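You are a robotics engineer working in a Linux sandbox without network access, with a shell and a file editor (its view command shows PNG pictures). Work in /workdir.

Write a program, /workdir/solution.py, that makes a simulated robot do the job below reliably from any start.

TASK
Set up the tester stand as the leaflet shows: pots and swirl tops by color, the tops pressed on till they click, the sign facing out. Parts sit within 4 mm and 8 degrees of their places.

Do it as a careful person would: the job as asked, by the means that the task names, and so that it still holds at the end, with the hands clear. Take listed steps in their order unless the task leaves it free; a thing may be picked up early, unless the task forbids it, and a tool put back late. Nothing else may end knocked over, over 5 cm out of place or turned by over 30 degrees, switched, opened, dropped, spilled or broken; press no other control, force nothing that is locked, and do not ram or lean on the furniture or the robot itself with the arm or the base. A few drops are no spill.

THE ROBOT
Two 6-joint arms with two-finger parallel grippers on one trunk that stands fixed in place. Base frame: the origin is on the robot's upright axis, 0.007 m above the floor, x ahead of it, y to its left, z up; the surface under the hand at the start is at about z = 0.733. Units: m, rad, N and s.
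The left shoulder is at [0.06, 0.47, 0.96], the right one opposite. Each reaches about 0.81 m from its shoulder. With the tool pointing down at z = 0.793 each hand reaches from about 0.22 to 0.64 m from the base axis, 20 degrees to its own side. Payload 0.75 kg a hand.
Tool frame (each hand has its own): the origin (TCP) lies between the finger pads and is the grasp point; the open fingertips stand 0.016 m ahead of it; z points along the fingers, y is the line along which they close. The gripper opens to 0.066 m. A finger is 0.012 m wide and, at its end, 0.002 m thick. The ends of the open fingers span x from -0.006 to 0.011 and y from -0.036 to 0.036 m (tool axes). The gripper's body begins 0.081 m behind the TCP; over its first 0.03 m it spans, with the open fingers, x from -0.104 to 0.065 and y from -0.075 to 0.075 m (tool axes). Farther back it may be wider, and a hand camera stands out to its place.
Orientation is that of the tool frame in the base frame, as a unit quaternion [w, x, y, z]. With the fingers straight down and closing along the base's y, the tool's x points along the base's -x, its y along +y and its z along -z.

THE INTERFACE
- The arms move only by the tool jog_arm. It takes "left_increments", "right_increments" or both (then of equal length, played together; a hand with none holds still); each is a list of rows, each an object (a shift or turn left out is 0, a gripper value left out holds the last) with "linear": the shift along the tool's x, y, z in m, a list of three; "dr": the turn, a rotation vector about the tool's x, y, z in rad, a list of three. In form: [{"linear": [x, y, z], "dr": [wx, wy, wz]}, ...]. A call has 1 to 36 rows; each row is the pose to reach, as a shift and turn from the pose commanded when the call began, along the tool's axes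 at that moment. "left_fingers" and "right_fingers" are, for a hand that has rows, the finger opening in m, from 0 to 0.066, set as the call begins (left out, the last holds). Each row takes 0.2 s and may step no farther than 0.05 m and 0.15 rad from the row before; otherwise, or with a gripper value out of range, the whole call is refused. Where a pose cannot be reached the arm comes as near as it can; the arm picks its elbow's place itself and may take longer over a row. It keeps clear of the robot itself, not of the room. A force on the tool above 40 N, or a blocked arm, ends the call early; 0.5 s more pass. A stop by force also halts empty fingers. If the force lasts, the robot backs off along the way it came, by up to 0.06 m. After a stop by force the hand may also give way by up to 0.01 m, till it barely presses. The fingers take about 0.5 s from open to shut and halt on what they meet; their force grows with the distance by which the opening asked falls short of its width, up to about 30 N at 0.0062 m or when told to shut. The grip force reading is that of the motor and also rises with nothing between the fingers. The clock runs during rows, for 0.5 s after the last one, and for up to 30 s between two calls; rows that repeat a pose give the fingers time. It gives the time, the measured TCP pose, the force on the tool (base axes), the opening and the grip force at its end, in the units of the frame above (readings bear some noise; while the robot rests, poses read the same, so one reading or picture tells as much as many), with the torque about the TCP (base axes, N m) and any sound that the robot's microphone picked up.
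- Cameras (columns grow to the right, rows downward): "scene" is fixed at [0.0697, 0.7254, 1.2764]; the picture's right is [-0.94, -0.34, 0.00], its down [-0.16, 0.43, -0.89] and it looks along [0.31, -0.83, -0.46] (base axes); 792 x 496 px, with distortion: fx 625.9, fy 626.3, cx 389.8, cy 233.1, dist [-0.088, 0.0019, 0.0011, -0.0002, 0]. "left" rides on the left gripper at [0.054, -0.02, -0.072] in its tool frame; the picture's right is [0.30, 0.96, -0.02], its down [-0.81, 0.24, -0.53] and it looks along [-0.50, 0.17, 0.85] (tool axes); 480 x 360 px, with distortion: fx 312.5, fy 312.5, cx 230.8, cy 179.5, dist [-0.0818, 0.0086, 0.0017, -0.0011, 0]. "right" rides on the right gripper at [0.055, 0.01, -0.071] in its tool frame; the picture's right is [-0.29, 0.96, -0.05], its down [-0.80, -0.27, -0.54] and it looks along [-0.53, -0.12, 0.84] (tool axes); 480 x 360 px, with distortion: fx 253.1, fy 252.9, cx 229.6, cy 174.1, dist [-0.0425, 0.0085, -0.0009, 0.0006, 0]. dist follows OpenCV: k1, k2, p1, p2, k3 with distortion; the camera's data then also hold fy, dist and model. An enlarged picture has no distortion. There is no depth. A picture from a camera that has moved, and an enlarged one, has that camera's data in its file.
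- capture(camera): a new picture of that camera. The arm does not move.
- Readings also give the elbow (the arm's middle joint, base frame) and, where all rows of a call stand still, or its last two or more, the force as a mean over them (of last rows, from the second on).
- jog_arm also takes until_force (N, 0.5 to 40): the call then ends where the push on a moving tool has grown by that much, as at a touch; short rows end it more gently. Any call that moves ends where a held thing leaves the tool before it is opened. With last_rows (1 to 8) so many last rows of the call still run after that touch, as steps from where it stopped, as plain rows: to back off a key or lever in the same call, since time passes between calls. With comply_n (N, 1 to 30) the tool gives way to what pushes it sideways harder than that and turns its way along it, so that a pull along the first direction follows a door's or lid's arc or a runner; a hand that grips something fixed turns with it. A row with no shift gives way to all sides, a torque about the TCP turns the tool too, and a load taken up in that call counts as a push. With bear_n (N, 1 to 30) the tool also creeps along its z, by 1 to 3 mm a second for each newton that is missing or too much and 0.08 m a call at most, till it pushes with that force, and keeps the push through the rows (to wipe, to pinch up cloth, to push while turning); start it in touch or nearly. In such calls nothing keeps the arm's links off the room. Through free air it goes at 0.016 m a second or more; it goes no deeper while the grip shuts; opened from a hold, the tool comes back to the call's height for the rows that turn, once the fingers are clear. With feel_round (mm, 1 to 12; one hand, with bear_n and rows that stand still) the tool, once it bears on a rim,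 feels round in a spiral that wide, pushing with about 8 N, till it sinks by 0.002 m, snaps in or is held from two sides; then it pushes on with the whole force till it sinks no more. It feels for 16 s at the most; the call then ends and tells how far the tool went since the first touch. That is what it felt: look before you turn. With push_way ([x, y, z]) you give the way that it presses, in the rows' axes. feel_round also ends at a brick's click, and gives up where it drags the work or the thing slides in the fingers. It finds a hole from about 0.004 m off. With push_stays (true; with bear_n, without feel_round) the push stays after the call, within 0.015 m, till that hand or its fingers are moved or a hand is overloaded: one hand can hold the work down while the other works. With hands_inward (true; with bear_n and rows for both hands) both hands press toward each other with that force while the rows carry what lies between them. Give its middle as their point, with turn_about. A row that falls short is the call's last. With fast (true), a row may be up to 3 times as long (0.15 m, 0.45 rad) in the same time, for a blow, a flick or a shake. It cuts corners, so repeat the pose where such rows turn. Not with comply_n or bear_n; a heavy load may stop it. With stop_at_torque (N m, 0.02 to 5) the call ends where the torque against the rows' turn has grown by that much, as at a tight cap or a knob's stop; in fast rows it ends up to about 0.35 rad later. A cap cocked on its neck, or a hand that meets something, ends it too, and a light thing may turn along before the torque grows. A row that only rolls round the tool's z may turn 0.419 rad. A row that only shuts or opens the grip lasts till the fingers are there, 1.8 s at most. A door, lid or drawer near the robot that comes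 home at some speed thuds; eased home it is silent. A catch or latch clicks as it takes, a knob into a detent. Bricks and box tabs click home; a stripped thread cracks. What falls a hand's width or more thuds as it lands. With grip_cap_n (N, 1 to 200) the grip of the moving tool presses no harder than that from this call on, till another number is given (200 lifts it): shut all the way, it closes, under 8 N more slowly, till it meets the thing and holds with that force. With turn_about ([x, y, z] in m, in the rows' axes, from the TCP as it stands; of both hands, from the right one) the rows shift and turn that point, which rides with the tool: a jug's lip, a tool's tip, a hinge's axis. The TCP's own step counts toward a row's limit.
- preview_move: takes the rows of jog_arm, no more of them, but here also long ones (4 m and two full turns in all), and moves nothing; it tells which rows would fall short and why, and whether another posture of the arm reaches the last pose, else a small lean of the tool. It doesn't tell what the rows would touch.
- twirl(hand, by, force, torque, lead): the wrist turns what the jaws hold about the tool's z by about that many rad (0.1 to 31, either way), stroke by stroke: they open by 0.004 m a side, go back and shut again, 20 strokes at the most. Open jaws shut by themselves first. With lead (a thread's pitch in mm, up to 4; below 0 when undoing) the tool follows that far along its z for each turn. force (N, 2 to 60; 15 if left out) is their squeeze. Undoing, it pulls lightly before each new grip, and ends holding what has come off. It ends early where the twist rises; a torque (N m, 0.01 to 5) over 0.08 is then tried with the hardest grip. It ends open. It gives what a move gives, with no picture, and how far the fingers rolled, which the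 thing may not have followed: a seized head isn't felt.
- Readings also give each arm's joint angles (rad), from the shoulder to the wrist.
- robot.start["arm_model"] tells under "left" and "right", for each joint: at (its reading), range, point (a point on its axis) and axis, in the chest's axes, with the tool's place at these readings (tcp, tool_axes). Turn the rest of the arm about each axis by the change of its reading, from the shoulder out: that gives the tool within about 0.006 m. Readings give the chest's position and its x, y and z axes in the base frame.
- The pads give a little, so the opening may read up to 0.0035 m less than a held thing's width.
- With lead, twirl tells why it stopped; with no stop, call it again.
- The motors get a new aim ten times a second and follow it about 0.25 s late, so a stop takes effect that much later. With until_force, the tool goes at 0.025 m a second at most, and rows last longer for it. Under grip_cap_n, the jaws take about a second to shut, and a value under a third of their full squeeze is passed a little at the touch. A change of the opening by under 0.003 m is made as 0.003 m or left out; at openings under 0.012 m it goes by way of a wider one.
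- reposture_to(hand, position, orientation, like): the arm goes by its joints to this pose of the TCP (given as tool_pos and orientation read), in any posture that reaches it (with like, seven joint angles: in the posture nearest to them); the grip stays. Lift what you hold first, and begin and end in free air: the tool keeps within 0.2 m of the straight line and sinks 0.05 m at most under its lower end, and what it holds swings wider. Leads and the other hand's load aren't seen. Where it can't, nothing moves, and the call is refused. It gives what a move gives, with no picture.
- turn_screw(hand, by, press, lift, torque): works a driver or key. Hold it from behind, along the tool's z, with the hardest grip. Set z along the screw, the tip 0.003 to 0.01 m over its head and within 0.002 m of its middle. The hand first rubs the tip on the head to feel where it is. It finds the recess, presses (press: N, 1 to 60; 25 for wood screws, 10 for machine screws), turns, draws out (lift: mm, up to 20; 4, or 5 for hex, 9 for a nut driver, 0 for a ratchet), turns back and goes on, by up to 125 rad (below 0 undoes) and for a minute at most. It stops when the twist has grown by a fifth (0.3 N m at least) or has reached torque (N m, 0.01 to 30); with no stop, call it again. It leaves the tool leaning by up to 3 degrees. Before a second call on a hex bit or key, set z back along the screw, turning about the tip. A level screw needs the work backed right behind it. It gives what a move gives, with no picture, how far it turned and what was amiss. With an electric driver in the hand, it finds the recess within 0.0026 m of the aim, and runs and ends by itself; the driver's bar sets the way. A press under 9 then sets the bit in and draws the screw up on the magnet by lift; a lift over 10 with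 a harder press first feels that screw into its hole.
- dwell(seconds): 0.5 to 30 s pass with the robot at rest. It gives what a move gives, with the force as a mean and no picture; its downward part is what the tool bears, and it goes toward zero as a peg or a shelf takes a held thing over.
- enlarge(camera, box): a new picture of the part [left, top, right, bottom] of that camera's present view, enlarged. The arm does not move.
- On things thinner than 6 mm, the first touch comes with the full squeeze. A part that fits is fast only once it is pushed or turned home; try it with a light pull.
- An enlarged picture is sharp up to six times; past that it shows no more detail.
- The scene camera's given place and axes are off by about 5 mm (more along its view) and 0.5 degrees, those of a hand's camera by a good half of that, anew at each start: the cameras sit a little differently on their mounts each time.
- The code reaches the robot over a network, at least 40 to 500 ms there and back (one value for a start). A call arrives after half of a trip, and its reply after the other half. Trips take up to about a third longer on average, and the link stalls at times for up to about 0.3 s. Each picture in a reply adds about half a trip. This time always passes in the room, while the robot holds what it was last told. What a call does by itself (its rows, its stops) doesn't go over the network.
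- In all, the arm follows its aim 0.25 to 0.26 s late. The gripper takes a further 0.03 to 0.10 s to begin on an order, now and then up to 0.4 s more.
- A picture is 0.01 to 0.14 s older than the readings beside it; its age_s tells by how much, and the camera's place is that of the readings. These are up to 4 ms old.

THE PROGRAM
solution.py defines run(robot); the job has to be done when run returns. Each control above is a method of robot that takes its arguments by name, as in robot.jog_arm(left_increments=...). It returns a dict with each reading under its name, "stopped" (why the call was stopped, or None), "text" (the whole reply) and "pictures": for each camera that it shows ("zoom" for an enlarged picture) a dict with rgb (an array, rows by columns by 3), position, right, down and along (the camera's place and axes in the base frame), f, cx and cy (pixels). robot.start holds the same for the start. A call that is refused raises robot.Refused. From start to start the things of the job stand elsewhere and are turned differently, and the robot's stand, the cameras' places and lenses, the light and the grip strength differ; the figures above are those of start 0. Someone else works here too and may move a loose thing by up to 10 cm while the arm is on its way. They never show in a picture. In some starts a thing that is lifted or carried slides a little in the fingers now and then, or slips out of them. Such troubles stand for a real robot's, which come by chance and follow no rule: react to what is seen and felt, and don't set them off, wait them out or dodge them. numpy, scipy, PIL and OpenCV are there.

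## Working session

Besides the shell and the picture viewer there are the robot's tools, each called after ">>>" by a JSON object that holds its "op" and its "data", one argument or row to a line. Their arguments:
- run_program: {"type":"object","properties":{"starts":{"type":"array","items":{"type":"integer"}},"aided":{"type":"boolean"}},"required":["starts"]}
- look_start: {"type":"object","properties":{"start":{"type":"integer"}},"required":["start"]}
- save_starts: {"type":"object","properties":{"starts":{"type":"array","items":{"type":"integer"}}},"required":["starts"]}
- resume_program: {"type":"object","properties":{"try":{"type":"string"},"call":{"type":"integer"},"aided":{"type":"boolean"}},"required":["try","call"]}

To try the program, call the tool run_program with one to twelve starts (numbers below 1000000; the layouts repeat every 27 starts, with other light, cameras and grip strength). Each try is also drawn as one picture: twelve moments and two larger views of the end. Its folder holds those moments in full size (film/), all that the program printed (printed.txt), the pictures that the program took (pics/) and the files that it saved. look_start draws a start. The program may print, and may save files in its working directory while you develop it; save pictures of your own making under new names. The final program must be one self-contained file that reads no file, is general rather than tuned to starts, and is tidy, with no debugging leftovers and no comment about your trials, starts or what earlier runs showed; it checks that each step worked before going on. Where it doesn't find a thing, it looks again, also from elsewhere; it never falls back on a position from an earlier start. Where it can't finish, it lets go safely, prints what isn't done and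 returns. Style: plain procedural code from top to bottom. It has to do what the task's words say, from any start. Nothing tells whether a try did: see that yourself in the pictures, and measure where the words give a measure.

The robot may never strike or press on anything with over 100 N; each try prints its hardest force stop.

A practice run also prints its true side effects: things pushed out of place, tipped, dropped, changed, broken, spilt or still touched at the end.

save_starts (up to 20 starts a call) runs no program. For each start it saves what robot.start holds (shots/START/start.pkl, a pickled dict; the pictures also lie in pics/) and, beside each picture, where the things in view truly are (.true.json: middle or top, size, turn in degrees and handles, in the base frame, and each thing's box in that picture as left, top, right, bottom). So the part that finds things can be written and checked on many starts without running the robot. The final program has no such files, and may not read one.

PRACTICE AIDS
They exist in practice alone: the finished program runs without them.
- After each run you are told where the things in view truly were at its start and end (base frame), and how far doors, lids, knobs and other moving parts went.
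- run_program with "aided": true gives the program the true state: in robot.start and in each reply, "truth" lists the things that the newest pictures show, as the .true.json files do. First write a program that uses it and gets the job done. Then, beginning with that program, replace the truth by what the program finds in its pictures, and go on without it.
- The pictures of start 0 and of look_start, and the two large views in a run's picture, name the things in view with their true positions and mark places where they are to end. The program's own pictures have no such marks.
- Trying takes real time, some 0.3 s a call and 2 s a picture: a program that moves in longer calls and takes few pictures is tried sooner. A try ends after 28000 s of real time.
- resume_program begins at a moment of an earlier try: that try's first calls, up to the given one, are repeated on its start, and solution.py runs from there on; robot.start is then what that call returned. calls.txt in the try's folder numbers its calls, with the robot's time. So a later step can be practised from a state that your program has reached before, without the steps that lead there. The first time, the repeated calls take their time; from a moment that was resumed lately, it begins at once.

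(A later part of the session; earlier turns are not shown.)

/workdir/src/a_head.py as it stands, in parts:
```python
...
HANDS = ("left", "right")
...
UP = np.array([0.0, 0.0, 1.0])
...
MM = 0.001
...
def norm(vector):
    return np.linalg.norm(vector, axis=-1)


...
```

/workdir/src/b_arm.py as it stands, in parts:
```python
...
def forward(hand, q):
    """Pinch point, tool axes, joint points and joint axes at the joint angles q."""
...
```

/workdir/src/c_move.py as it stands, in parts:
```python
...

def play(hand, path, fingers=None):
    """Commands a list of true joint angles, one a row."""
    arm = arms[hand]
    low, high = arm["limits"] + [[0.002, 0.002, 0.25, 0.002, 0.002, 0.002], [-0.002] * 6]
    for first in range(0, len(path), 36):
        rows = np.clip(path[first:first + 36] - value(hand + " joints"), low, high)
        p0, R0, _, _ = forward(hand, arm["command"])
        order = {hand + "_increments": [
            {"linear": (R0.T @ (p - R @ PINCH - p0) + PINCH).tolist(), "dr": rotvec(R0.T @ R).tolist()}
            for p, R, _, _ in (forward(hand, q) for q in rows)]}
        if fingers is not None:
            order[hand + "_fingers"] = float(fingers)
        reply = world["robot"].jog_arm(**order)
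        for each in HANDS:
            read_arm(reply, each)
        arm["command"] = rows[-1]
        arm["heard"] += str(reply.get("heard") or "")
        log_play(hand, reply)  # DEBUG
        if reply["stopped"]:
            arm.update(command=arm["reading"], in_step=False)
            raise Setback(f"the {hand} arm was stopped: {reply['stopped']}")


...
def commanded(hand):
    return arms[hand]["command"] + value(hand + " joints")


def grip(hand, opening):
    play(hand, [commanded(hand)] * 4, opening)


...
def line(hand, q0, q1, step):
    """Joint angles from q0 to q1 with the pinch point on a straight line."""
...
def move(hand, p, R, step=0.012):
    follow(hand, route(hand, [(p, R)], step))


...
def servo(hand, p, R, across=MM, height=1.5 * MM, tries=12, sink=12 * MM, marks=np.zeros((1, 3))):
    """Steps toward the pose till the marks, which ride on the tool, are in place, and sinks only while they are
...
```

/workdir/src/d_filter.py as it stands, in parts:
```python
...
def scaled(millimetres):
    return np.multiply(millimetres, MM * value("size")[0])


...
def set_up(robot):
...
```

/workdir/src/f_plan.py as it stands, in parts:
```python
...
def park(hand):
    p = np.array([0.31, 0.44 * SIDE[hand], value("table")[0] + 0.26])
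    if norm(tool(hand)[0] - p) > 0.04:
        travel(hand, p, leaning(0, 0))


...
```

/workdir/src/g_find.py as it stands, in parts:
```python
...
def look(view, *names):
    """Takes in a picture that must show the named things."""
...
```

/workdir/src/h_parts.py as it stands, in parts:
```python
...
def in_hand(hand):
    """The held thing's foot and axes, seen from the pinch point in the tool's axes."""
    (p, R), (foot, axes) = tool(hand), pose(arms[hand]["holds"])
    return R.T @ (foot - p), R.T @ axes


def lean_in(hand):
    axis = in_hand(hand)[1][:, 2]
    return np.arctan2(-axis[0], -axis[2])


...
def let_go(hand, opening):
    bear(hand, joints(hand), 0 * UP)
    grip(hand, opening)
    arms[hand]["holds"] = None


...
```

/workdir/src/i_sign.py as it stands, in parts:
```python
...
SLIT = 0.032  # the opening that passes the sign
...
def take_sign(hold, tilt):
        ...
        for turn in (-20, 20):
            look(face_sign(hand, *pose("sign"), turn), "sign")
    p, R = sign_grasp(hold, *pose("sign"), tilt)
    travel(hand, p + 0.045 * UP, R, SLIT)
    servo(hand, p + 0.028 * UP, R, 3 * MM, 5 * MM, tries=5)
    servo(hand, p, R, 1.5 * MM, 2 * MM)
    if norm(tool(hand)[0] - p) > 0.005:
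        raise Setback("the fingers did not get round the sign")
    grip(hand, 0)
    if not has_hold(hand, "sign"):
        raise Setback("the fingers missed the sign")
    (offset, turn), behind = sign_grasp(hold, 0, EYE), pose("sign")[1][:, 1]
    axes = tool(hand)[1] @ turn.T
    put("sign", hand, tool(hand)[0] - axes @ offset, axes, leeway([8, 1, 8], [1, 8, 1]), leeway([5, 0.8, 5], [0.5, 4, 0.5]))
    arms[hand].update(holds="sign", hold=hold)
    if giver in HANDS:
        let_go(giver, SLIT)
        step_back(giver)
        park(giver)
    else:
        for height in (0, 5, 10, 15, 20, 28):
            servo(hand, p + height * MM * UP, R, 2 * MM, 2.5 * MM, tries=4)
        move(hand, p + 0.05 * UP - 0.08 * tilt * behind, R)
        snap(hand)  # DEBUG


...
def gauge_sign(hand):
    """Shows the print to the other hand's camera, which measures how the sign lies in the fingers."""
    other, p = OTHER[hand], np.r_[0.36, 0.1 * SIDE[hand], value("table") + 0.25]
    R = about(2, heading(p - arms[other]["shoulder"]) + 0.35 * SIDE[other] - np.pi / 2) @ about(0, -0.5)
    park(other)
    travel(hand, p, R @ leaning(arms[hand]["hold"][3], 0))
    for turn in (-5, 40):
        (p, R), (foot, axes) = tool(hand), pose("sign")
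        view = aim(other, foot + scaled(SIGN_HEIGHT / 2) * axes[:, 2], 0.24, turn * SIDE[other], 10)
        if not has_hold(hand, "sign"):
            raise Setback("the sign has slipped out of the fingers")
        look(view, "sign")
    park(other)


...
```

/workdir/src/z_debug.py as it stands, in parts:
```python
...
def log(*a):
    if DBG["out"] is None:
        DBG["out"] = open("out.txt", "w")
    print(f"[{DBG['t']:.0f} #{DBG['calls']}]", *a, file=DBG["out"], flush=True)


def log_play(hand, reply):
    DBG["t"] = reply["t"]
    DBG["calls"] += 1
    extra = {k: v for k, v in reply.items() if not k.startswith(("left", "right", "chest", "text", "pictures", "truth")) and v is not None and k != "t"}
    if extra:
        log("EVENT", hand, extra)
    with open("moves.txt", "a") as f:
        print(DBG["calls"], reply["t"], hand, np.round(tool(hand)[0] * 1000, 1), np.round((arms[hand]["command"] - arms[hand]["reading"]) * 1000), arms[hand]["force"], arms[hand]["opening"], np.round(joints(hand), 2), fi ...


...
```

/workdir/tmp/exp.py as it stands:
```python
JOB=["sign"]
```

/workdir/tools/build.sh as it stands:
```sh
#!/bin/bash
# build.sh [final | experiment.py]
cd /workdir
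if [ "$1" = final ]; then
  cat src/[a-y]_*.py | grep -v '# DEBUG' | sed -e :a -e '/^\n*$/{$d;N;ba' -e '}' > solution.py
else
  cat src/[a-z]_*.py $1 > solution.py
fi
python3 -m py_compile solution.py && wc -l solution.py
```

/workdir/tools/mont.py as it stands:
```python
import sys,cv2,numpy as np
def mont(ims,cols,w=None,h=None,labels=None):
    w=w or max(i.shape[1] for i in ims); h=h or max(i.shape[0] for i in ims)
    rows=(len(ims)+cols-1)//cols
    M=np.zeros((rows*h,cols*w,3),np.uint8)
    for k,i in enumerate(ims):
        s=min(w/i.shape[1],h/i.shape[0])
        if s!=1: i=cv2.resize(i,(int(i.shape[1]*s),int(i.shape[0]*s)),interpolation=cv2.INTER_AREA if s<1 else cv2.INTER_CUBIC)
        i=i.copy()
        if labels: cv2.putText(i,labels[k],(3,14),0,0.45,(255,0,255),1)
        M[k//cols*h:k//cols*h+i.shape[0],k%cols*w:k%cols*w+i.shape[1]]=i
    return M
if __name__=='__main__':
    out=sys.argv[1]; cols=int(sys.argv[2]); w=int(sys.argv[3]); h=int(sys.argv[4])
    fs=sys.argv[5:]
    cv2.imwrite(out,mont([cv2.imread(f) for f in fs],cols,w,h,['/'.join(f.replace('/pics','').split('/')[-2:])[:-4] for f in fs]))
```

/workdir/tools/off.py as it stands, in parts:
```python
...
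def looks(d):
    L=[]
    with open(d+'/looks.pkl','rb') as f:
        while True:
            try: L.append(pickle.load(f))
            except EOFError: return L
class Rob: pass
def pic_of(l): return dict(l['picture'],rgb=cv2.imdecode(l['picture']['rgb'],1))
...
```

```bash
cd /workdir && awk '$1>=35 && $1<=62' runs/013_start12/moves.txt | sed 's/  */ /g'; echo; awk '$1>=39 && $1<=60' runs/013_start11/moves.txt | sed 's/  */ /g' | cut -c1-110
```

```text
35 78.1 right [ 720.1 -213.4 816.1] [ -3. -10. -15. -11. -7. 10.] [-4.8 -2.7 0. ] 0.0319 [ 0.5 1.37 0.35 -0.56 0.94 2.13]
36 79.3 right [ 722.7 -213.3 821.3] [ -2. -35. 9. -12. -14. 10.] [-5.8 -3.2 -0.8] 0.0319 [ 0.5 1.37 0.34 -0.57 0.94 2.14]
37 81.1 right [ 721.3 -214. 822.4] [ -4. -33. 10. -9. -26. 20.] [-9. -2.9 6.5] 0.0154 [ 0.5 1.37 0.33 -0.57 0.95 2.13]
38 82.1 right [ 721.2 -214. 822.5] [ -4. -41. 11. -10. -18. 18.] [-2.4 0.7 3.1] 0.0154 [ 0.5 1.37 0.33 -0.57 0.95 2.13]
39 83.1 right [ 720. -214.2 822.7] [ -6. -41. 5. -8. -25. 22.] [0.5 2.3 3.3] 0.0149 [ 0.5 1.36 0.34 -0.58 0.95 2.13]
40 84.0 right [ 719.8 -214.3 822.8] [ -9. -38. -13. -3. -24. 22.] [-2. 0.4 3.1] 0.0149 [ 0.5 1.35 0.36 -0.58 0.94 2.14]
41 85.1 right [ 720.1 -214.4 822.8] [ -9. -43. -13. -7. -34. 29.] [-10.5 -2.8 3. ] 0.0149 [ 0.5 1.35 0.36 -0.58 0.94 2.14]
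42 86.1 right [ 720.2 -214.4 822.8] [ -7. -54. -8. -10. -34. 30.] [-8. -2.8 1.1] 0.0149 [ 0.5 1.35 0.36 -0.58 0.94 2.14]
43 87.1 right [ 720.4 -214.3 822.9] [ -7. -61. -9. -11. -35. 30.] [ 0.2 2.6 -0.4] 0.015 [ 0.5 1.35 0.36 -0.58 0.94 2.14]
44 88.1 right [ 720.2 -214.3 823. ] [ -7. -64. -14. -11. -33. 33.] [ 2.5 2.7 -4.4] 0.015 [ 0.5 1.35 0.36 -0.58 0.93 2.14]
45 89.1 right [ 720.5 -214.4 823.1] [ -6. -67. -27. -14. -28. 32.] [ 3.3 3.8 -3.5] 0.0151 [ 0.5 1.34 0.37 -0.58 0.92 2.15]
46 90.3 right [ 717.8 -215.2 823.5] [ -5. -83. -19. -21. -23. 21.] [-4.5 -0.3 -6.2] 0.0143 [ 0.5 1.34 0.37 -0.57 0.95 2.15]
47 91.5 right [ 718.1 -214.8 824.4] [ -9. -85. -27. -26. -42. 12.] [-8.3 -2.7 -9.4] 0.0141 [ 0.5 1.34 0.37 -0.57 0.95 2.14]
48 92.7 right [ 718.6 -214.7 824.8] [-10. -90. -31. -28. -44. 40.] [-5.1 -1.6 -8. ] 0.0141 [ 0.5 1.34 0.37 -0.57 0.94 2.13]
49 93.8 right [ 719.6 -215. 825.7] [ -8. -97. -32. -31. -46. 34.] [ -9.6 -3.9 -11.7] 0.0145 [ 0.5 1.34 0.37 -0.57 0.94 2.14]
50 95.0 right [ 720.8 -213.5 828.9] [ -6. -113. -28. -16. -24. 8.] [13. 10.3 -7.6] 0.0145 [ 0.5 1.34 0.36 -0.59 0.94 2.14]
51 96.4 right [ 719.8 -214. 829. ] [ -14. -116. -13. -3. -18. 29.] [ 8.1 6.4 -5.8] 0.0144 [ 0.5 1.34 0.36 -0.58 0.95 2.15]
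52 97.6 right [ 720.7 -214.6 830.4] [ -9. -121. -17. -30. -48. 17.] [ -3.6 -0.5 -11.9] 0.0144 [ 0.49 1.34 0.35 -0.56 0.95 2.13]
53 98.6 right [ 720.7 -214.4 830.5] [ 1. -126. -17. -37. -31. 18.] [ 2.5 3. -11.7] 0.0144 [ 0.49 1.34 0.35 -0.56 0.95 2.13]
54 100.3 right [ 715.5 -214.6 830.4] [ -6. -145. -10. -31. -42. 27.] [-9.3 -4. 4. ] 0.0122 [ 0.5 1.34 0.35 -0.57 0.98 2.11]
55 101.4 right [ 715.8 -214.2 830.1] [ -0. -10. -3. 0. 1. 5.] [-0.8 1.2 5. ] 0.012 [ 0.5 1.34 0.35 -0.57 0.98 2.11]
56 103.6 right [ 712.2 -222.3 846.2] [ 11. -41. -38. -11. 6. -11.] [-3.5 -1.8 -9.7] 0.0085 [ 0.49 1.33 0.3 -0.52 1.06 2.05]
57 104.6 right [ 708.2 -221.4 840.7] [-4. -2. -9. -1. -7. 7.] [-3.6 -0.8 4.4] 0.0078 [ 0.5 1.33 0.31 -0.52 1.07 2.04]
58 106.0 right [ 701.5 -225.1 842.3] [ 197. -671. 700. 958. 468. 876.] [-1.9 -3.2 -1.5] 0.0069 [ 0.48 1.29 0.37 -0.46 1.07 2.07]
59 107.2 right [ 697.6 -225. 842.3] [ -7. -10. 2. 10. -27. 5.] [-8.8 -3.9 -0.2] 0.0056 [ 0.49 1.29 0.37 -0.47 1.09 2.06]
60 109.2 right [ 699.6 -226.7 890.9] [ -1. -20. 19. 16. -15. -11.] [-4.1 -2.5 -1.3] 0.0018 [ 0.49 1.28 0.23 -0.46 1.22 2.01]
61 110.3 right [ 697.4 -227.5 881. ] [ -0. -15. 4. -3. -9. 2.] [ 0.2 -0.4 1. ] 0.0018 [ 0.49 1.3 0.22 -0.46 1.23 2.01]
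62 114.5 right [ 359.1 -101. 971.2] [ 3. -31. -3. 6. 3. 9.] [4.3 3.4 0. ] 0.0018 [0.68 0.65 1.08 0.49 1.53 2.94]

39 84.4 right [ 673.3 -225. 828.9] [ 1. -50. 11. 4. -12. -4.] [ 8.6 3.3 -1.1] 0.0319 [ 0.33 1.21 0.49 0.18 1.0
40 86.3 right [ 668.9 -223.3 828.5] [ -1. -42. -3. -5. -17. -6.] [1.4 2. 2.2] 0.0053 [ 0.34 1.21 0.5 0.19 1.08
41 87.3 right [ 668.8 -223.2 828.5] [ -6. -47. 0. -7. -27. -7.] [0.3 0.7 2.1] 0.0053 [ 0.34 1.21 0.51 0.19 1.0
42 88.4 right [ 668.5 -223. 828.5] [ -8. -42. -10. -9. -26. -10.] [2. 2.1 2. ] 0.0053 [ 0.34 1.2 0.51 0.19 1.0
43 89.5 right [ 669.2 -223. 828.5] [-11. -28. -28. -8. -20. -14.] [-1. 0.6 4.9] 0.0053 [ 0.34 1.2 0.53 0.19 1.
44 90.7 right [ 669.1 -223.1 828.4] [-13. -23. -29. -9. -26. -16.] [-8.7 -0.7 5.3] 0.0053 [ 0.34 1.19 0.54 0.1
45 92.2 right [ 668.8 -222.6 829.7] [-15. -49. -28. -10. -31. -13.] [-8. -0.3 -3.1] 0.0057 [ 0.34 1.19 0.53 0.
46 93.3 right [ 669.1 -222.6 829.8] [-18. -51. -33. -9. -31. -12.] [-2.2 1.9 -3. ] 0.0057 [ 0.34 1.19 0.53 0.1
47 94.3 right [ 669.4 -222.6 829.9] [-20. -54. -36. -11. -32. -19.] [-3.8 2.1 -3.8] 0.0057 [ 0.34 1.19 0.53 0.
48 95.4 right [ 670.6 -222.4 830.3] [-23. -57. -39. -10. -29. -19.] [-3.2 2.1 -3.6] 0.0061 [ 0.34 1.19 0.53 0.
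49 96.5 right [ 669. -222.1 834.2] [-25. -62. -41. -13. -9. -11.] [-4.3 0.9 -6.3] 0.0061 [ 0.34 1.19 0.53 0.19
50 97.7 right [ 670.9 -222.5 837. ] [-28. -64. -40. -12. -33. -10.] [-7.9 0.8 -4.6] 0.0065 [ 0.34 1.18 0.53 0.
51 98.8 right [ 671.3 -222.8 837.3] [-29. -65. -42. -10. -21. -18.] [-2.7 1.7 -5.4] 0.0065 [ 0.34 1.18 0.52 0.
52 99.8 right [ 671.4 -222.9 837.4] [-30. -67. -44. -16. -17. -19.] [-2.6 2.8 -4.9] 0.0065 [ 0.34 1.18 0.52 0.
53 100.9 right [ 683.6 -229.3 866.6] [-21. -51. -13. -2. -8. -9.] [ 0.7 1.5 -0.6] 0.0023 [ 0.33 1.16 0.49 0.17
54 102.4 right [ 675.3 -226.5 872.7] [ 0. -33. -23. 7. 12. -0.] [ 5.8 1.8 -0.9] 0.0019 [ 0.33 1.13 0.52 0.17 1
55 103.9 right [ 677.5 -225.4 868.5] [ -0. -3. -36. 9. 13. -4.] [-6.8 -2.2 -0.3] 0.0019 [ 0.33 1.14 0.52 0.18 
56 105.4 right [ 672.9 -224.5 856.8] [ -1. -11. -2. 1. -2. -1.] [ 1.3 -0.7 1.5] 0.0019 [ 0.33 1.16 0.51 0.19 1
57 107.0 right [ 683.6 -226.4 857.6] [ -6. -22. 4. 4. -20. -0.] [-4. -1.4 -0.3] 0.0019 [ 0.33 1.18 0.47 0.17 1
58 108.6 right [ 671.9 -223.6 861.5] [ -0. -41. -14. 7. 7. -2.] [ 6.4 0.9 -1.5] 0.0019 [ 0.34 1.16 0.5 0.18 1.
59 110.5 right [ 685.4 -232.9 859.8] [ -5. -13. -8. 3. -2. -0.] [-2.1 -0.1 1.2] 0.0019 [ 0.32 1.17 0.48 0.18 1
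60 112.1 right [ 674. -225. 861.6] [ 3. -54. 15. 6. -8. -3.] [ 8.2 2.1 -0.6] 0.0019 [ 0.33 1.17 0.48 0.18 1.11
```

```bash
cd /workdir && cat > tmp/q.py <<'E'
exec(open('/workdir/tools/off.py').read())
ims=[]
for d,cs in (('012_start4',(43,)),('013_start11',(66,)),('013_start12',(30,32)),):
    L={l['call']:l for l in looks('runs/'+d)}
    print(list(L))
    for c in cs:
        ims.append(cv2.resize(pic_of(L[c])['rgb'][::-1,::-1,::-1],None,fx=2,fy=2,interpolation=cv2.INTER_CUBIC))
cv2.imwrite('tmp/m.png',mont(ims,2))
E
python3 tmp/q.py
```

```text
[5, 7, 9, 11, 13, 15, 18, 20, 22, 24, 26, 28, 30, 32, 43, 46, 48, 65, 67, 71, 72, 82, 86, 92]
[5, 7, 9, 11, 13, 15, 18, 20, 22, 24, 26, 28, 30, 32, 66, 69, 71, 91, 93, 98, 99, 106, 110, 116]
[5, 7, 9, 11, 13, 15, 18, 20, 22, 24, 26, 28, 30, 32, 64, 66, 70, 71, 78, 82, 88]
```

View /workdir/tmp/m.png

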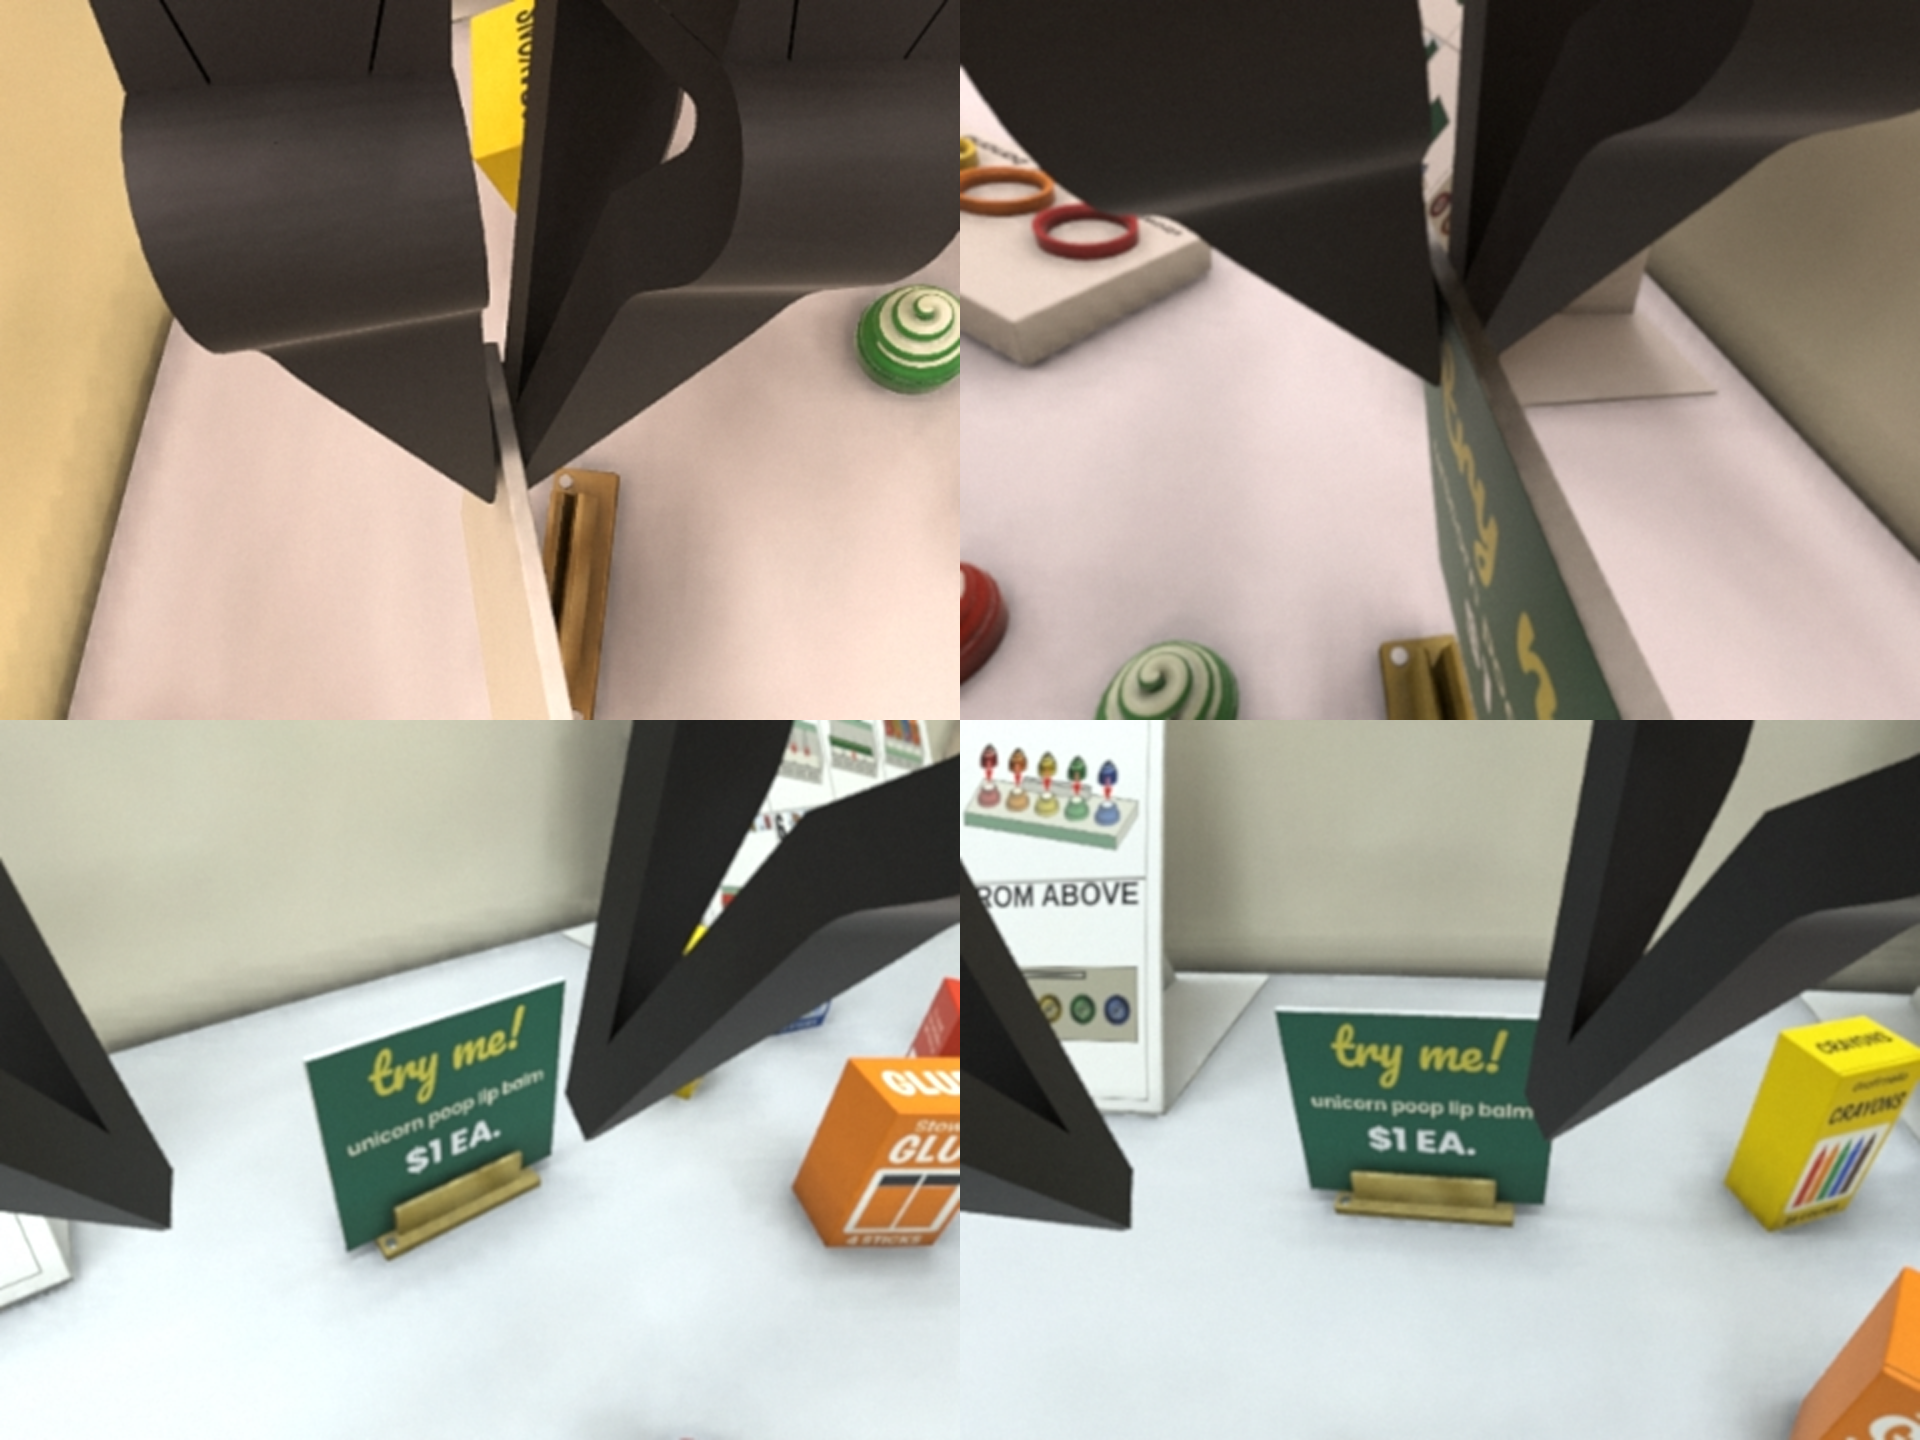

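```bash
cd /workdir
python3 - <<'E'
p='src/c_move.py'; s=open(p).read()
s=s.replace('''def play(hand, path, fingers=None):''','''def play(hand, path, fingers=None, **options):''')
s=s.replace('''jog_arm(**order)''','''jog_arm(**order, **options)''')
s=s.replace('''def grip(hand, opening):
    play(hand, [commanded(hand)] * 4, opening)''','''def grip(hand, opening, **options):
    play(hand, [commanded(hand)] * (7 if options else 4), opening, **options)''')
open(p,'w').write(s)
p='src/i_sign.py'; s=open(p).read()
s=s.replace('''    grip(hand, 0)
''','''    grip(hand, 0, grip_cap_n=10)
''')
s=s.replace('''        for height in (0, 5, 10, 15, 20, 28):
            servo(hand, p + height * MM * UP, R, 2 * MM, 2.5 * MM, tries=4)
''','''        move(hand, p + 0.035 * UP, R, 0.003)
        grip(hand, 0, grip_cap_n=200)
''')
s=s.replace('''        let_go(giver, SLIT)
''','''        grip(hand, 0, grip_cap_n=200)
        let_go(giver, SLIT)
''')
s=s.replace('''        look(view, "sign")
    park(other)''','''        look(view, "sign")
        log("pinch on sign", -in_hand(hand)[0] @ in_hand(hand)[1] / scaled(1), np.degrees(lean_in(hand)))  # DEBUG
    park(other)''')
open(p,'w').write(s)
p='src/z_debug.py'; s=open(p).read()
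s=s.replace('''arms[hand]["opening"], np.round''','''arms[hand]["opening"], reply[hand + "_grip_force"], np.round''')
open(p,'w').write(s)
E
tools/build.sh tmp/exp.py
```

```text
1431 solution.py
```

>>> {"op": "run_program", "data": {
  "starts": [12,7],
  "aided": true
}}

```text
start 12: the program ran to its end; ended at 198 s after 98 calls; force stops 2, the hardest at 52 N; side effects: none; picture: runs/014_start12/film.png
truly, at the start (base frame, m): tester stand middle [0.447, 0.029, 0.754], turned 35.0 degrees; red tester pot middle [0.575, -0.288, 0.744], turned -172.0 degrees; orange tester pot middle [0.397, 0.205, 0.744], turned 120.0 degrees; yellow tester pot middle [0.497, -0.38, 0.744], turned 44.0 degrees; green tester pot middle [0.648, 0.107, 0.744], turned 16.0 degrees; blue tester pot middle [0.295, -0.2, 0.744], turned -14.0 degrees; tester sign middle [0.73, -0.256, 0.79], turned -75.0 degrees; red swirl top middle [0.501, 0.223, 0.75], turned 108.0 degrees; orange swirl top middle [0.462, -0.327, 0.75], turned 145.0 degrees; yellow swirl top middle [0.239, 0.174, 0.75], turned -140.0 degrees; green swirl top middle [0.313, 0.155, 0.75], turned -23.0 degrees; blue swirl top middle [0.5, -0.233, 0.75], turned -91.0 degrees; shelf divider middle [0.568, -0.508, 0.762], turned -75.0 degrees; glue stick pack middle [0.657, -0.447, 0.774], turned -109.0 degrees; shelf divider middle [0.572, -0.54, 0.762], turned -74.0 degrees; shelf divider middle [0.597, -0.569, 0.762], turned -66.0 degrees
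truly, at the end (base frame, m): tester stand middle [0.447, 0.029, 0.754], turned 35.0 degrees; red tester pot middle [0.575, -0.288, 0.744], turned -172.0 degrees; orange tester pot middle [0.397, 0.205, 0.744], turned 120.0 degrees; yellow tester pot middle [0.497, -0.38, 0.744], turned 44.0 degrees; green tester pot middle [0.648, 0.107, 0.744], turned 16.0 degrees; blue tester pot middle [0.295, -0.2, 0.744], turned -14.0 degrees; tester sign middle [0.421, 0.065, 0.81], turned 35.0 degrees; red swirl top middle [0.501, 0.223, 0.75], turned 108.0 degrees; orange swirl top middle [0.462, -0.327, 0.75], turned 145.0 degrees; yellow swirl top middle [0.239, 0.174, 0.75], turned -140.0 degrees; green swirl top middle [0.313, 0.155, 0.75], turned -23.0 degrees; blue swirl top middle [0.5, -0.233, 0.75], turned -91.0 degrees; shelf divider middle [0.568, -0.508, 0.762], turned -75.0 degrees; shelf divider middle [0.572, -0.54, 0.762], turned -74.0 degrees; shelf divider middle [0.597, -0.569, 0.762], turned -66.0 degrees; glue stick pack middle [0.657, -0.447, 0.774], turned -109.0 degrees
sign: the fingers missed the sign
sign: the right arm was stopped: stopped in row 4 (right hand): the force on the tool passed its limit at 52 N (the readings are from after the stop); the commanded pose is now the measured one
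sign: the right arm was stopped: stopped in row 5 (right hand): the force on the tool passed its limit at 40 N (the readings are from after the stop); the commanded pose is now the measured one

start 7: the program ran to its end; ended at 206 s after 103 calls; force stops 1, the hardest at 48 N; side effects: none; picture: runs/014_start7/film.png
truly, at the start (base frame, m): tester stand middle [0.507, -0.071, 0.769], turned 7.0 degrees; red tester pot middle [0.572, 0.084, 0.759], turned -123.0 degrees; orange tester pot middle [0.353, 0.175, 0.759], turned 134.0 degrees; yellow tester pot middle [0.64, 0.326, 0.759], turned 115.0 degrees; green tester pot middle [0.445, -0.293, 0.759], turned 50.0 degrees; blue tester pot middle [0.489, -0.409, 0.759], turned -96.0 degrees; tester sign middle [0.739, -0.336, 0.805], turned -82.0 degrees; red swirl top middle [0.347, 0.062, 0.765], turned 83.0 degrees; orange swirl top middle [0.657, -0.24, 0.765], turned -162.0 degrees; yellow swirl top middle [0.556, -0.211, 0.765], turned 49.0 degrees; green swirl top middle [0.5, -0.279, 0.765], turned 74.0 degrees; blue swirl top middle [0.438, 0.02, 0.765], turned 11.0 degrees; glue stick pack middle [0.623, -0.51, 0.793], turned -83.0 degrees
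truly, at the end (base frame, m): tester stand middle [0.507, -0.071, 0.769], turned 7.0 degrees; red tester pot middle [0.572, 0.084, 0.759], turned -123.0 degrees; orange tester pot middle [0.353, 0.175, 0.759], turned 134.0 degrees; yellow tester pot middle [0.64, 0.326, 0.759], turned 115.0 degrees; green tester pot middle [0.445, -0.293, 0.759], turned 50.0 degrees; blue tester pot middle [0.489, -0.409, 0.759], turned -96.0 degrees; tester sign middle [0.502, -0.031, 0.824], turned 7.0 degrees; red swirl top middle [0.347, 0.062, 0.765], turned 83.0 degrees; orange swirl top middle [0.657, -0.24, 0.765], turned -162.0 degrees; yellow swirl top middle [0.556, -0.211, 0.765], turned 49.0 degrees; green swirl top middle [0.5, -0.279, 0.765], turned 74.0 degrees; blue swirl top middle [0.438, 0.02, 0.765], turned 11.0 degrees; shelf divider middle [0.551, -0.571, 0.776], turned -82.0 degrees; shelf divider middle [0.556, -0.61, 0.776], turned -82.0 degrees; glue stick pack middle [0.623, -0.51, 0.793], turned -83.0 degrees; shelf divider middle [0.568, -0.659, 0.776], turned -83.0 degrees
sign: the right arm was stopped: stopped in row 4 (right hand): the held thing left the tool; the commanded pose is now the measured one
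sign: the right arm was stopped: stopped in row 5 (right hand): the force on the tool passed its limit at 48 N (the readings are from after the stop); the commanded pose is now the measured one
```

```bash
cd /workdir && for s in 12 7; do echo == $s; sed -n '/plan/,$p' runs/014_start$s/out.txt | cut -c1-150 | head -12; awk '$1>=35 && $1<=46' runs/014_start$s/moves.txt | sed 's/  */ /g' | cut -c1-100; done
```

```text
== 12
[51 #28] plan sign 40 [('right', -42, -18, 0)] take 10.8 rest 0.6
[66 #30] look sign err[0.0, 0.8, -2.7] tilt 0.7/1 yaw0.2 True 0.86 chi2; []
[69 #32] look sign err[0.0, 0.9, -2.8] tilt 0.8/1 yaw0.2 True 0.84 chi1; []
[80 #37] servo ok 4 [0.7 0.5 4.5] turn [ 0.2 -0.6  0.2] F [ 1.2  0.  -2. ]
[83 #39] servo ok 2 [-0.5 -0.9  1.4] turn [ 0.  -0.7  0.1] F [2.9 0.5 0.4]
[86 #40] SETBACK sign the fingers missed the sign
[92 #43] plan sign 40 [('right', -42, -18, 0)] take 11.0 rest 0.6
[96 #45] look sign err[-0.4, 0.9, -2.7] tilt 0.7/0 yaw1.0 True 0.85 chi9; []
[99 #47] look sign err[-0.5, 0.9, -2.8] tilt 0.6/0 yaw1.0 True 0.84 chi3; []
[111 #53] servo FAILED 5 [1.3 2.  6.1] turn [ 0.6 -1.   0.2] F [-0.6 -1.2 -2.2]
[120 #59] servo ok 6 [-0.2  0.2 -0. ] turn [-0.  -0.4  0.3] F [-0.9  0.4 -1.2]
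[131 #63] EVENT right {'stopped': 'stopped in row 4 (right hand): the force on the tool passed its limit at 52 N (the readings are from after the stop
35 77.9 right [ 718.4 -215.5 835.4] [ -1. -39. -10. -6. -1. 7.] [ 8.3 3.9 -0.8] 0.0319 0.1 [ 0.5 1.3
36 79.1 right [ 720.7 -214.3 841. ] [ -1. -47. -9. -10. -7. 3.] [-1.5 -0.6 -2.8] 0.0319 0.1 [ 0.5 1.
37 80.1 right [ 722.1 -214.1 846.3] [ 0. -44. -11. -7. -4. -5.] [ 1.2 0. -2. ] 0.0319 0.0 [ 0.5 1.32
38 82.1 right [ 720.9 -214.7 825.3] [ -2. -13. -12. -4. -0. 1.] [-6.4 -3.6 0.2] 0.0319 0.1 [ 0.5 1.3
39 83.1 right [ 723.3 -212.7 821.3] [ -2. -18. 1. -7. -6. 2.] [2.9 0.5 0.4] 0.0319 0.1 [ 0.5 1.36 0.
40 86.2 right [ 723.3 -213.6 821.3] [ -2. -18. -0. -4. -7. 4.] [-3.8 -2.1 4.7] 0.0181 8.2 [ 0.5 1.36
41 88.0 right [ 723.3 -213.6 821.4] [ -0. -10. -1. 0. -4. 5.] [-1.9 0. 8.3] 0.0175 9.5 [ 0.5 1.36 0.
42 89.8 right [ 720.7 -214.3 813.2] [ -1. -22. 3. -7. -12. 7.] [-7.6 -4.6 0.5] 0.0376 0.0 [ 0.5 1.37
43 91.8 right [ 716.3 -217.1 836.4] [ 0. -34. -35. 5. 6. -12.] [-1. -0.4 -1.9] 0.0376 0.1 [ 0.5 1.34
44 96.0 right [ 601.1 -210.7 892.4] [ 3. -34. -11. 3. 3. -11.] [ 4.4 2.5 -0.3] 0.0655 0.0 [ 0.51 0.9
46 99.4 right [ 601.8 -299.8 893. ] [ -5. -43. 8. 9. -8. -11.] [ 5.1 0.9 -1.1] 0.0655 0.1 [ 0.26 0.7
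== 7
[50 #28] plan sign 32 [('right', 0, -18, 0)] take 8.0 rest 1.6
[66 #30] look sign err[1.4, 0.4, -1.2] tilt 0.4/0 yaw0.6 True 0.86 chi1; []
[70 #32] look sign err[1.3, 0.5, -1.2] tilt 0.3/0 yaw0.5 True 0.87 chi2; []
[76 #33] servo ok 0 [ 2.2  1.5 -1.4] turn [ 0.3 -1.5  0. ] F [-6.7 -2.1  0. ]
[83 #39] servo ok 6 [ 0.2  0.2 -0.2] turn [ 0.3 -1.   0.4] F [ 8.5  1.8 -1.2]
[94 #43] EVENT right {'stopped': 'stopped in row 4 (right hand): the held thing left the tool; the commanded pose is now the measured one', 'stopped i
[94 #43] SETBACK sign the right arm was stopped: stopped in row 4 (right hand): the held thing left the tool; the commanded pose is now the measured o
[107 #51] guesses sign [(0.86, [0.75, -0.33], 1), (0.87, [0.75, -0.33], 1)]
[107 #51] found sign err[1.7, 1.3, -0.2] tilt 1.6/4 yaw-0.0
[107 #51] plan sign 40 [('right', 0, -18, 0)] take 9.9 rest 1.6
[111 #53] look sign err[1.5, 1.0, -0.4] tilt 2.1/4 yaw0.2 True 0.87 chi5; []
[114 #55] look sign err[1.5, 1.1, -0.6] tilt 2.5/4 yaw0.2 True 0.88 chi3; []
35 78.3 right [ 742. -335.4 832.7] [ 6. -19. -12. -10. 0. 3.] [2.9 1.5 1.2] 0.032 0.1 [ 0.31 1.36 0.
36 79.5 right [ 741.2 -336.5 832.4] [ 7. -39. 1. -9. -8. 6.] [ 4. 1.4 -0.4] 0.032 0.1 [ 0.31 1.36 0.
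37 80.5 right [ 741.8 -336.3 830.6] [ 7. -43. -6. -9. -1. 6.] [ 5.1 1.6 -1.5] 0.032 0.1 [ 0.31 1.35 
38 81.5 right [ 740.7 -335.9 831.2] [ 6. -52. 2. -10. -12. 7.] [ 3.7 0.6 -2.2] 0.032 0.1 [ 0.31 1.35
39 82.6 right [ 742.7 -335.5 839.1] [ 2. -42. -8. -7. -5. 4.] [ 8.5 1.8 -1.2] 0.032 0.0 [ 0.31 1.34 
40 86.2 right [ 744.4 -335.4 846.5] [ 2. -28. -15. -2. 3. 2.] [7.3 3.8 2.5] 0.0102 11.2 [ 0.31 1.32 
41 89.3 right [ 737.3 -334.6 853.1] [ -3. -49. -12. -4. -8. 0.] [ 6.1 1.9 -3. ] 0.0069 17.4 [ 0.31 1
42 91.5 right [ 737.3 -334.6 853.2] [ -3. -48. -12. -4. -8. 0.] [ 7. 2.5 -2.7] 0.0069 17.0 [ 0.31 1.
43 93.6 right [ 704.9 -343.5 864.9] [ 7. -110. 109. -26. -65. 35.] [-4.8 -2.5 0. ] 0.0 23.1 [ 0.32 1
44 94.8 right [ 706.2 -342.4 865.6] [ 1. -8. -1. -4. 5. 2.] [ 3.3 1. -0.5] 0.0 24.0 [ 0.32 1.08 0.69
45 96.6 right [ 706.6 -343.1 866.1] [ 1. -8. -1. 1. 5. 0.] [ 2.8 1.6 -0.3] 0.0201 0.1 [ 0.32 1.08 0.
46 98.6 right [ 706.9 -342.6 908.7] [ -0. -19. -7. 0. 2. -9.] [ 0.7 0. -1.3] 0.0201 0.0 [ 0.32 1.05 
```

```bash
cd /workdir && cat > tmp/q.py <<'E'
exec(open('/workdir/tools/off.py').read())
import re
ims=[]
for d in ('011_start0','011_start4','011_start11','011_start7','010_start6','014_start12'):
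    L=looks('runs/'+d); r=Rob(); r.start=L[0]['start']; set_up(r)
    for hand in HANDS:
        rows=[]
        for ln in open(f'runs/{d}/moves.txt'):
            if hand not in ln: continue
            a=[np.array(x.split(),float) for x in re.findall(r'\[(.*?)\]',ln)]
            if norm(a[2])<11: rows.append(np.r_[a[1],a[3]])
        rows=np.array(rows); dq=np.diff(rows[:,6:],axis=0); rows=rows[1:]
        for j in (1,2):
            im=np.full((200,240,3),255,np.uint8)
            for y in range(-60,31,10): cv2.line(im,(0,int(70-2*y)),(240,int(70-2*y)),(220,220,220) if y else (0,0,0))
            for row,s in zip(rows,dq):
                pts=forward(hand,row[6:])[2]; reach=norm((pts[4]-pts[j])[:2])
                cv2.circle(im,(int(reach*360),int(70-2*row[j])),2,(0,0,255) if s[j]>.015 else (255,0,0) if s[j]<-.015 else (160,160,160),-1 if abs(s[j])>.015 else 1)
            cv2.putText(im,f'{d[9:]} {hand} j{j}',(2,195),0,.5,(0,0,0)); cv2.line(im,(0,0),(0,200),(0,0,0)); ims.append(im)
        print(d,hand,[np.percentile(rows[:,j],[10,90]).round().tolist() for j in range(6)])
cv2.imwrite('tmp/m.png',mont(ims,8))
E
python3 tmp/q.py
```

```text
011_start0 left [[-6.0, 4.0], [-37.0, -5.0], [-20.0, -1.0], [-3.0, 2.0], [-8.0, 4.0], [-7.0, 5.0]]
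011_start0 right [[-5.0, 4.0], [-39.0, -7.0], [-18.0, 5.0], [-2.0, 6.0], [-10.0, 3.0], [-8.0, 4.0]]
011_start4 left [[-2.0, 5.0], [-39.0, -5.0], [-19.0, 2.0], [-8.0, 2.0], [-9.0, 5.0], [-3.0, 8.0]]
011_start4 right [[-6.0, 5.0], [-41.0, -6.0], [-18.0, 2.0], [-2.0, 5.0], [-8.0, 4.0], [-8.0, 5.0]]
011_start11 left [[-5.0, 5.0], [-38.0, -4.0], [-19.0, 0.0], [-5.0, 3.0], [-7.0, 4.0], [-5.0, 6.0]]
011_start11 right [[-4.0, 6.0], [-41.0, -5.0], [-16.0, 2.0], [-8.0, 5.0], [-9.0, 4.0], [-6.0, 7.0]]
011_start7 left [[-3.0, 5.0], [-41.0, -5.0], [-14.0, 2.0], [-7.0, 5.0], [-11.0, 1.0], [-4.0, 8.0]]
011_start7 right [[-6.0, 5.0], [-41.0, -5.0], [-16.0, 0.0], [-6.0, 2.0], [-9.0, 3.0], [-4.0, 8.0]]
010_start6 left [[-5.0, 6.0], [-37.0, -2.0], [-18.0, 3.0], [-6.0, 4.0], [-10.0, 5.0], [-6.0, 6.0]]
010_start6 right [[-5.0, 4.0], [-40.0, -5.0], [-16.0, 0.0], [-5.0, 3.0], [-8.0, 4.0], [-7.0, 8.0]]
014_start12 left [[-8.0, 7.0], [-26.0, -9.0], [-20.0, 8.0], [-3.0, 12.0], [-14.0, 4.0], [-11.0, 14.0]]
014_start12 right [[-3.0, 7.0], [-49.0, -9.0], [-19.0, 4.0], [-8.0, 6.0], [-10.0, 6.0], [-8.0, 9.0]]
```

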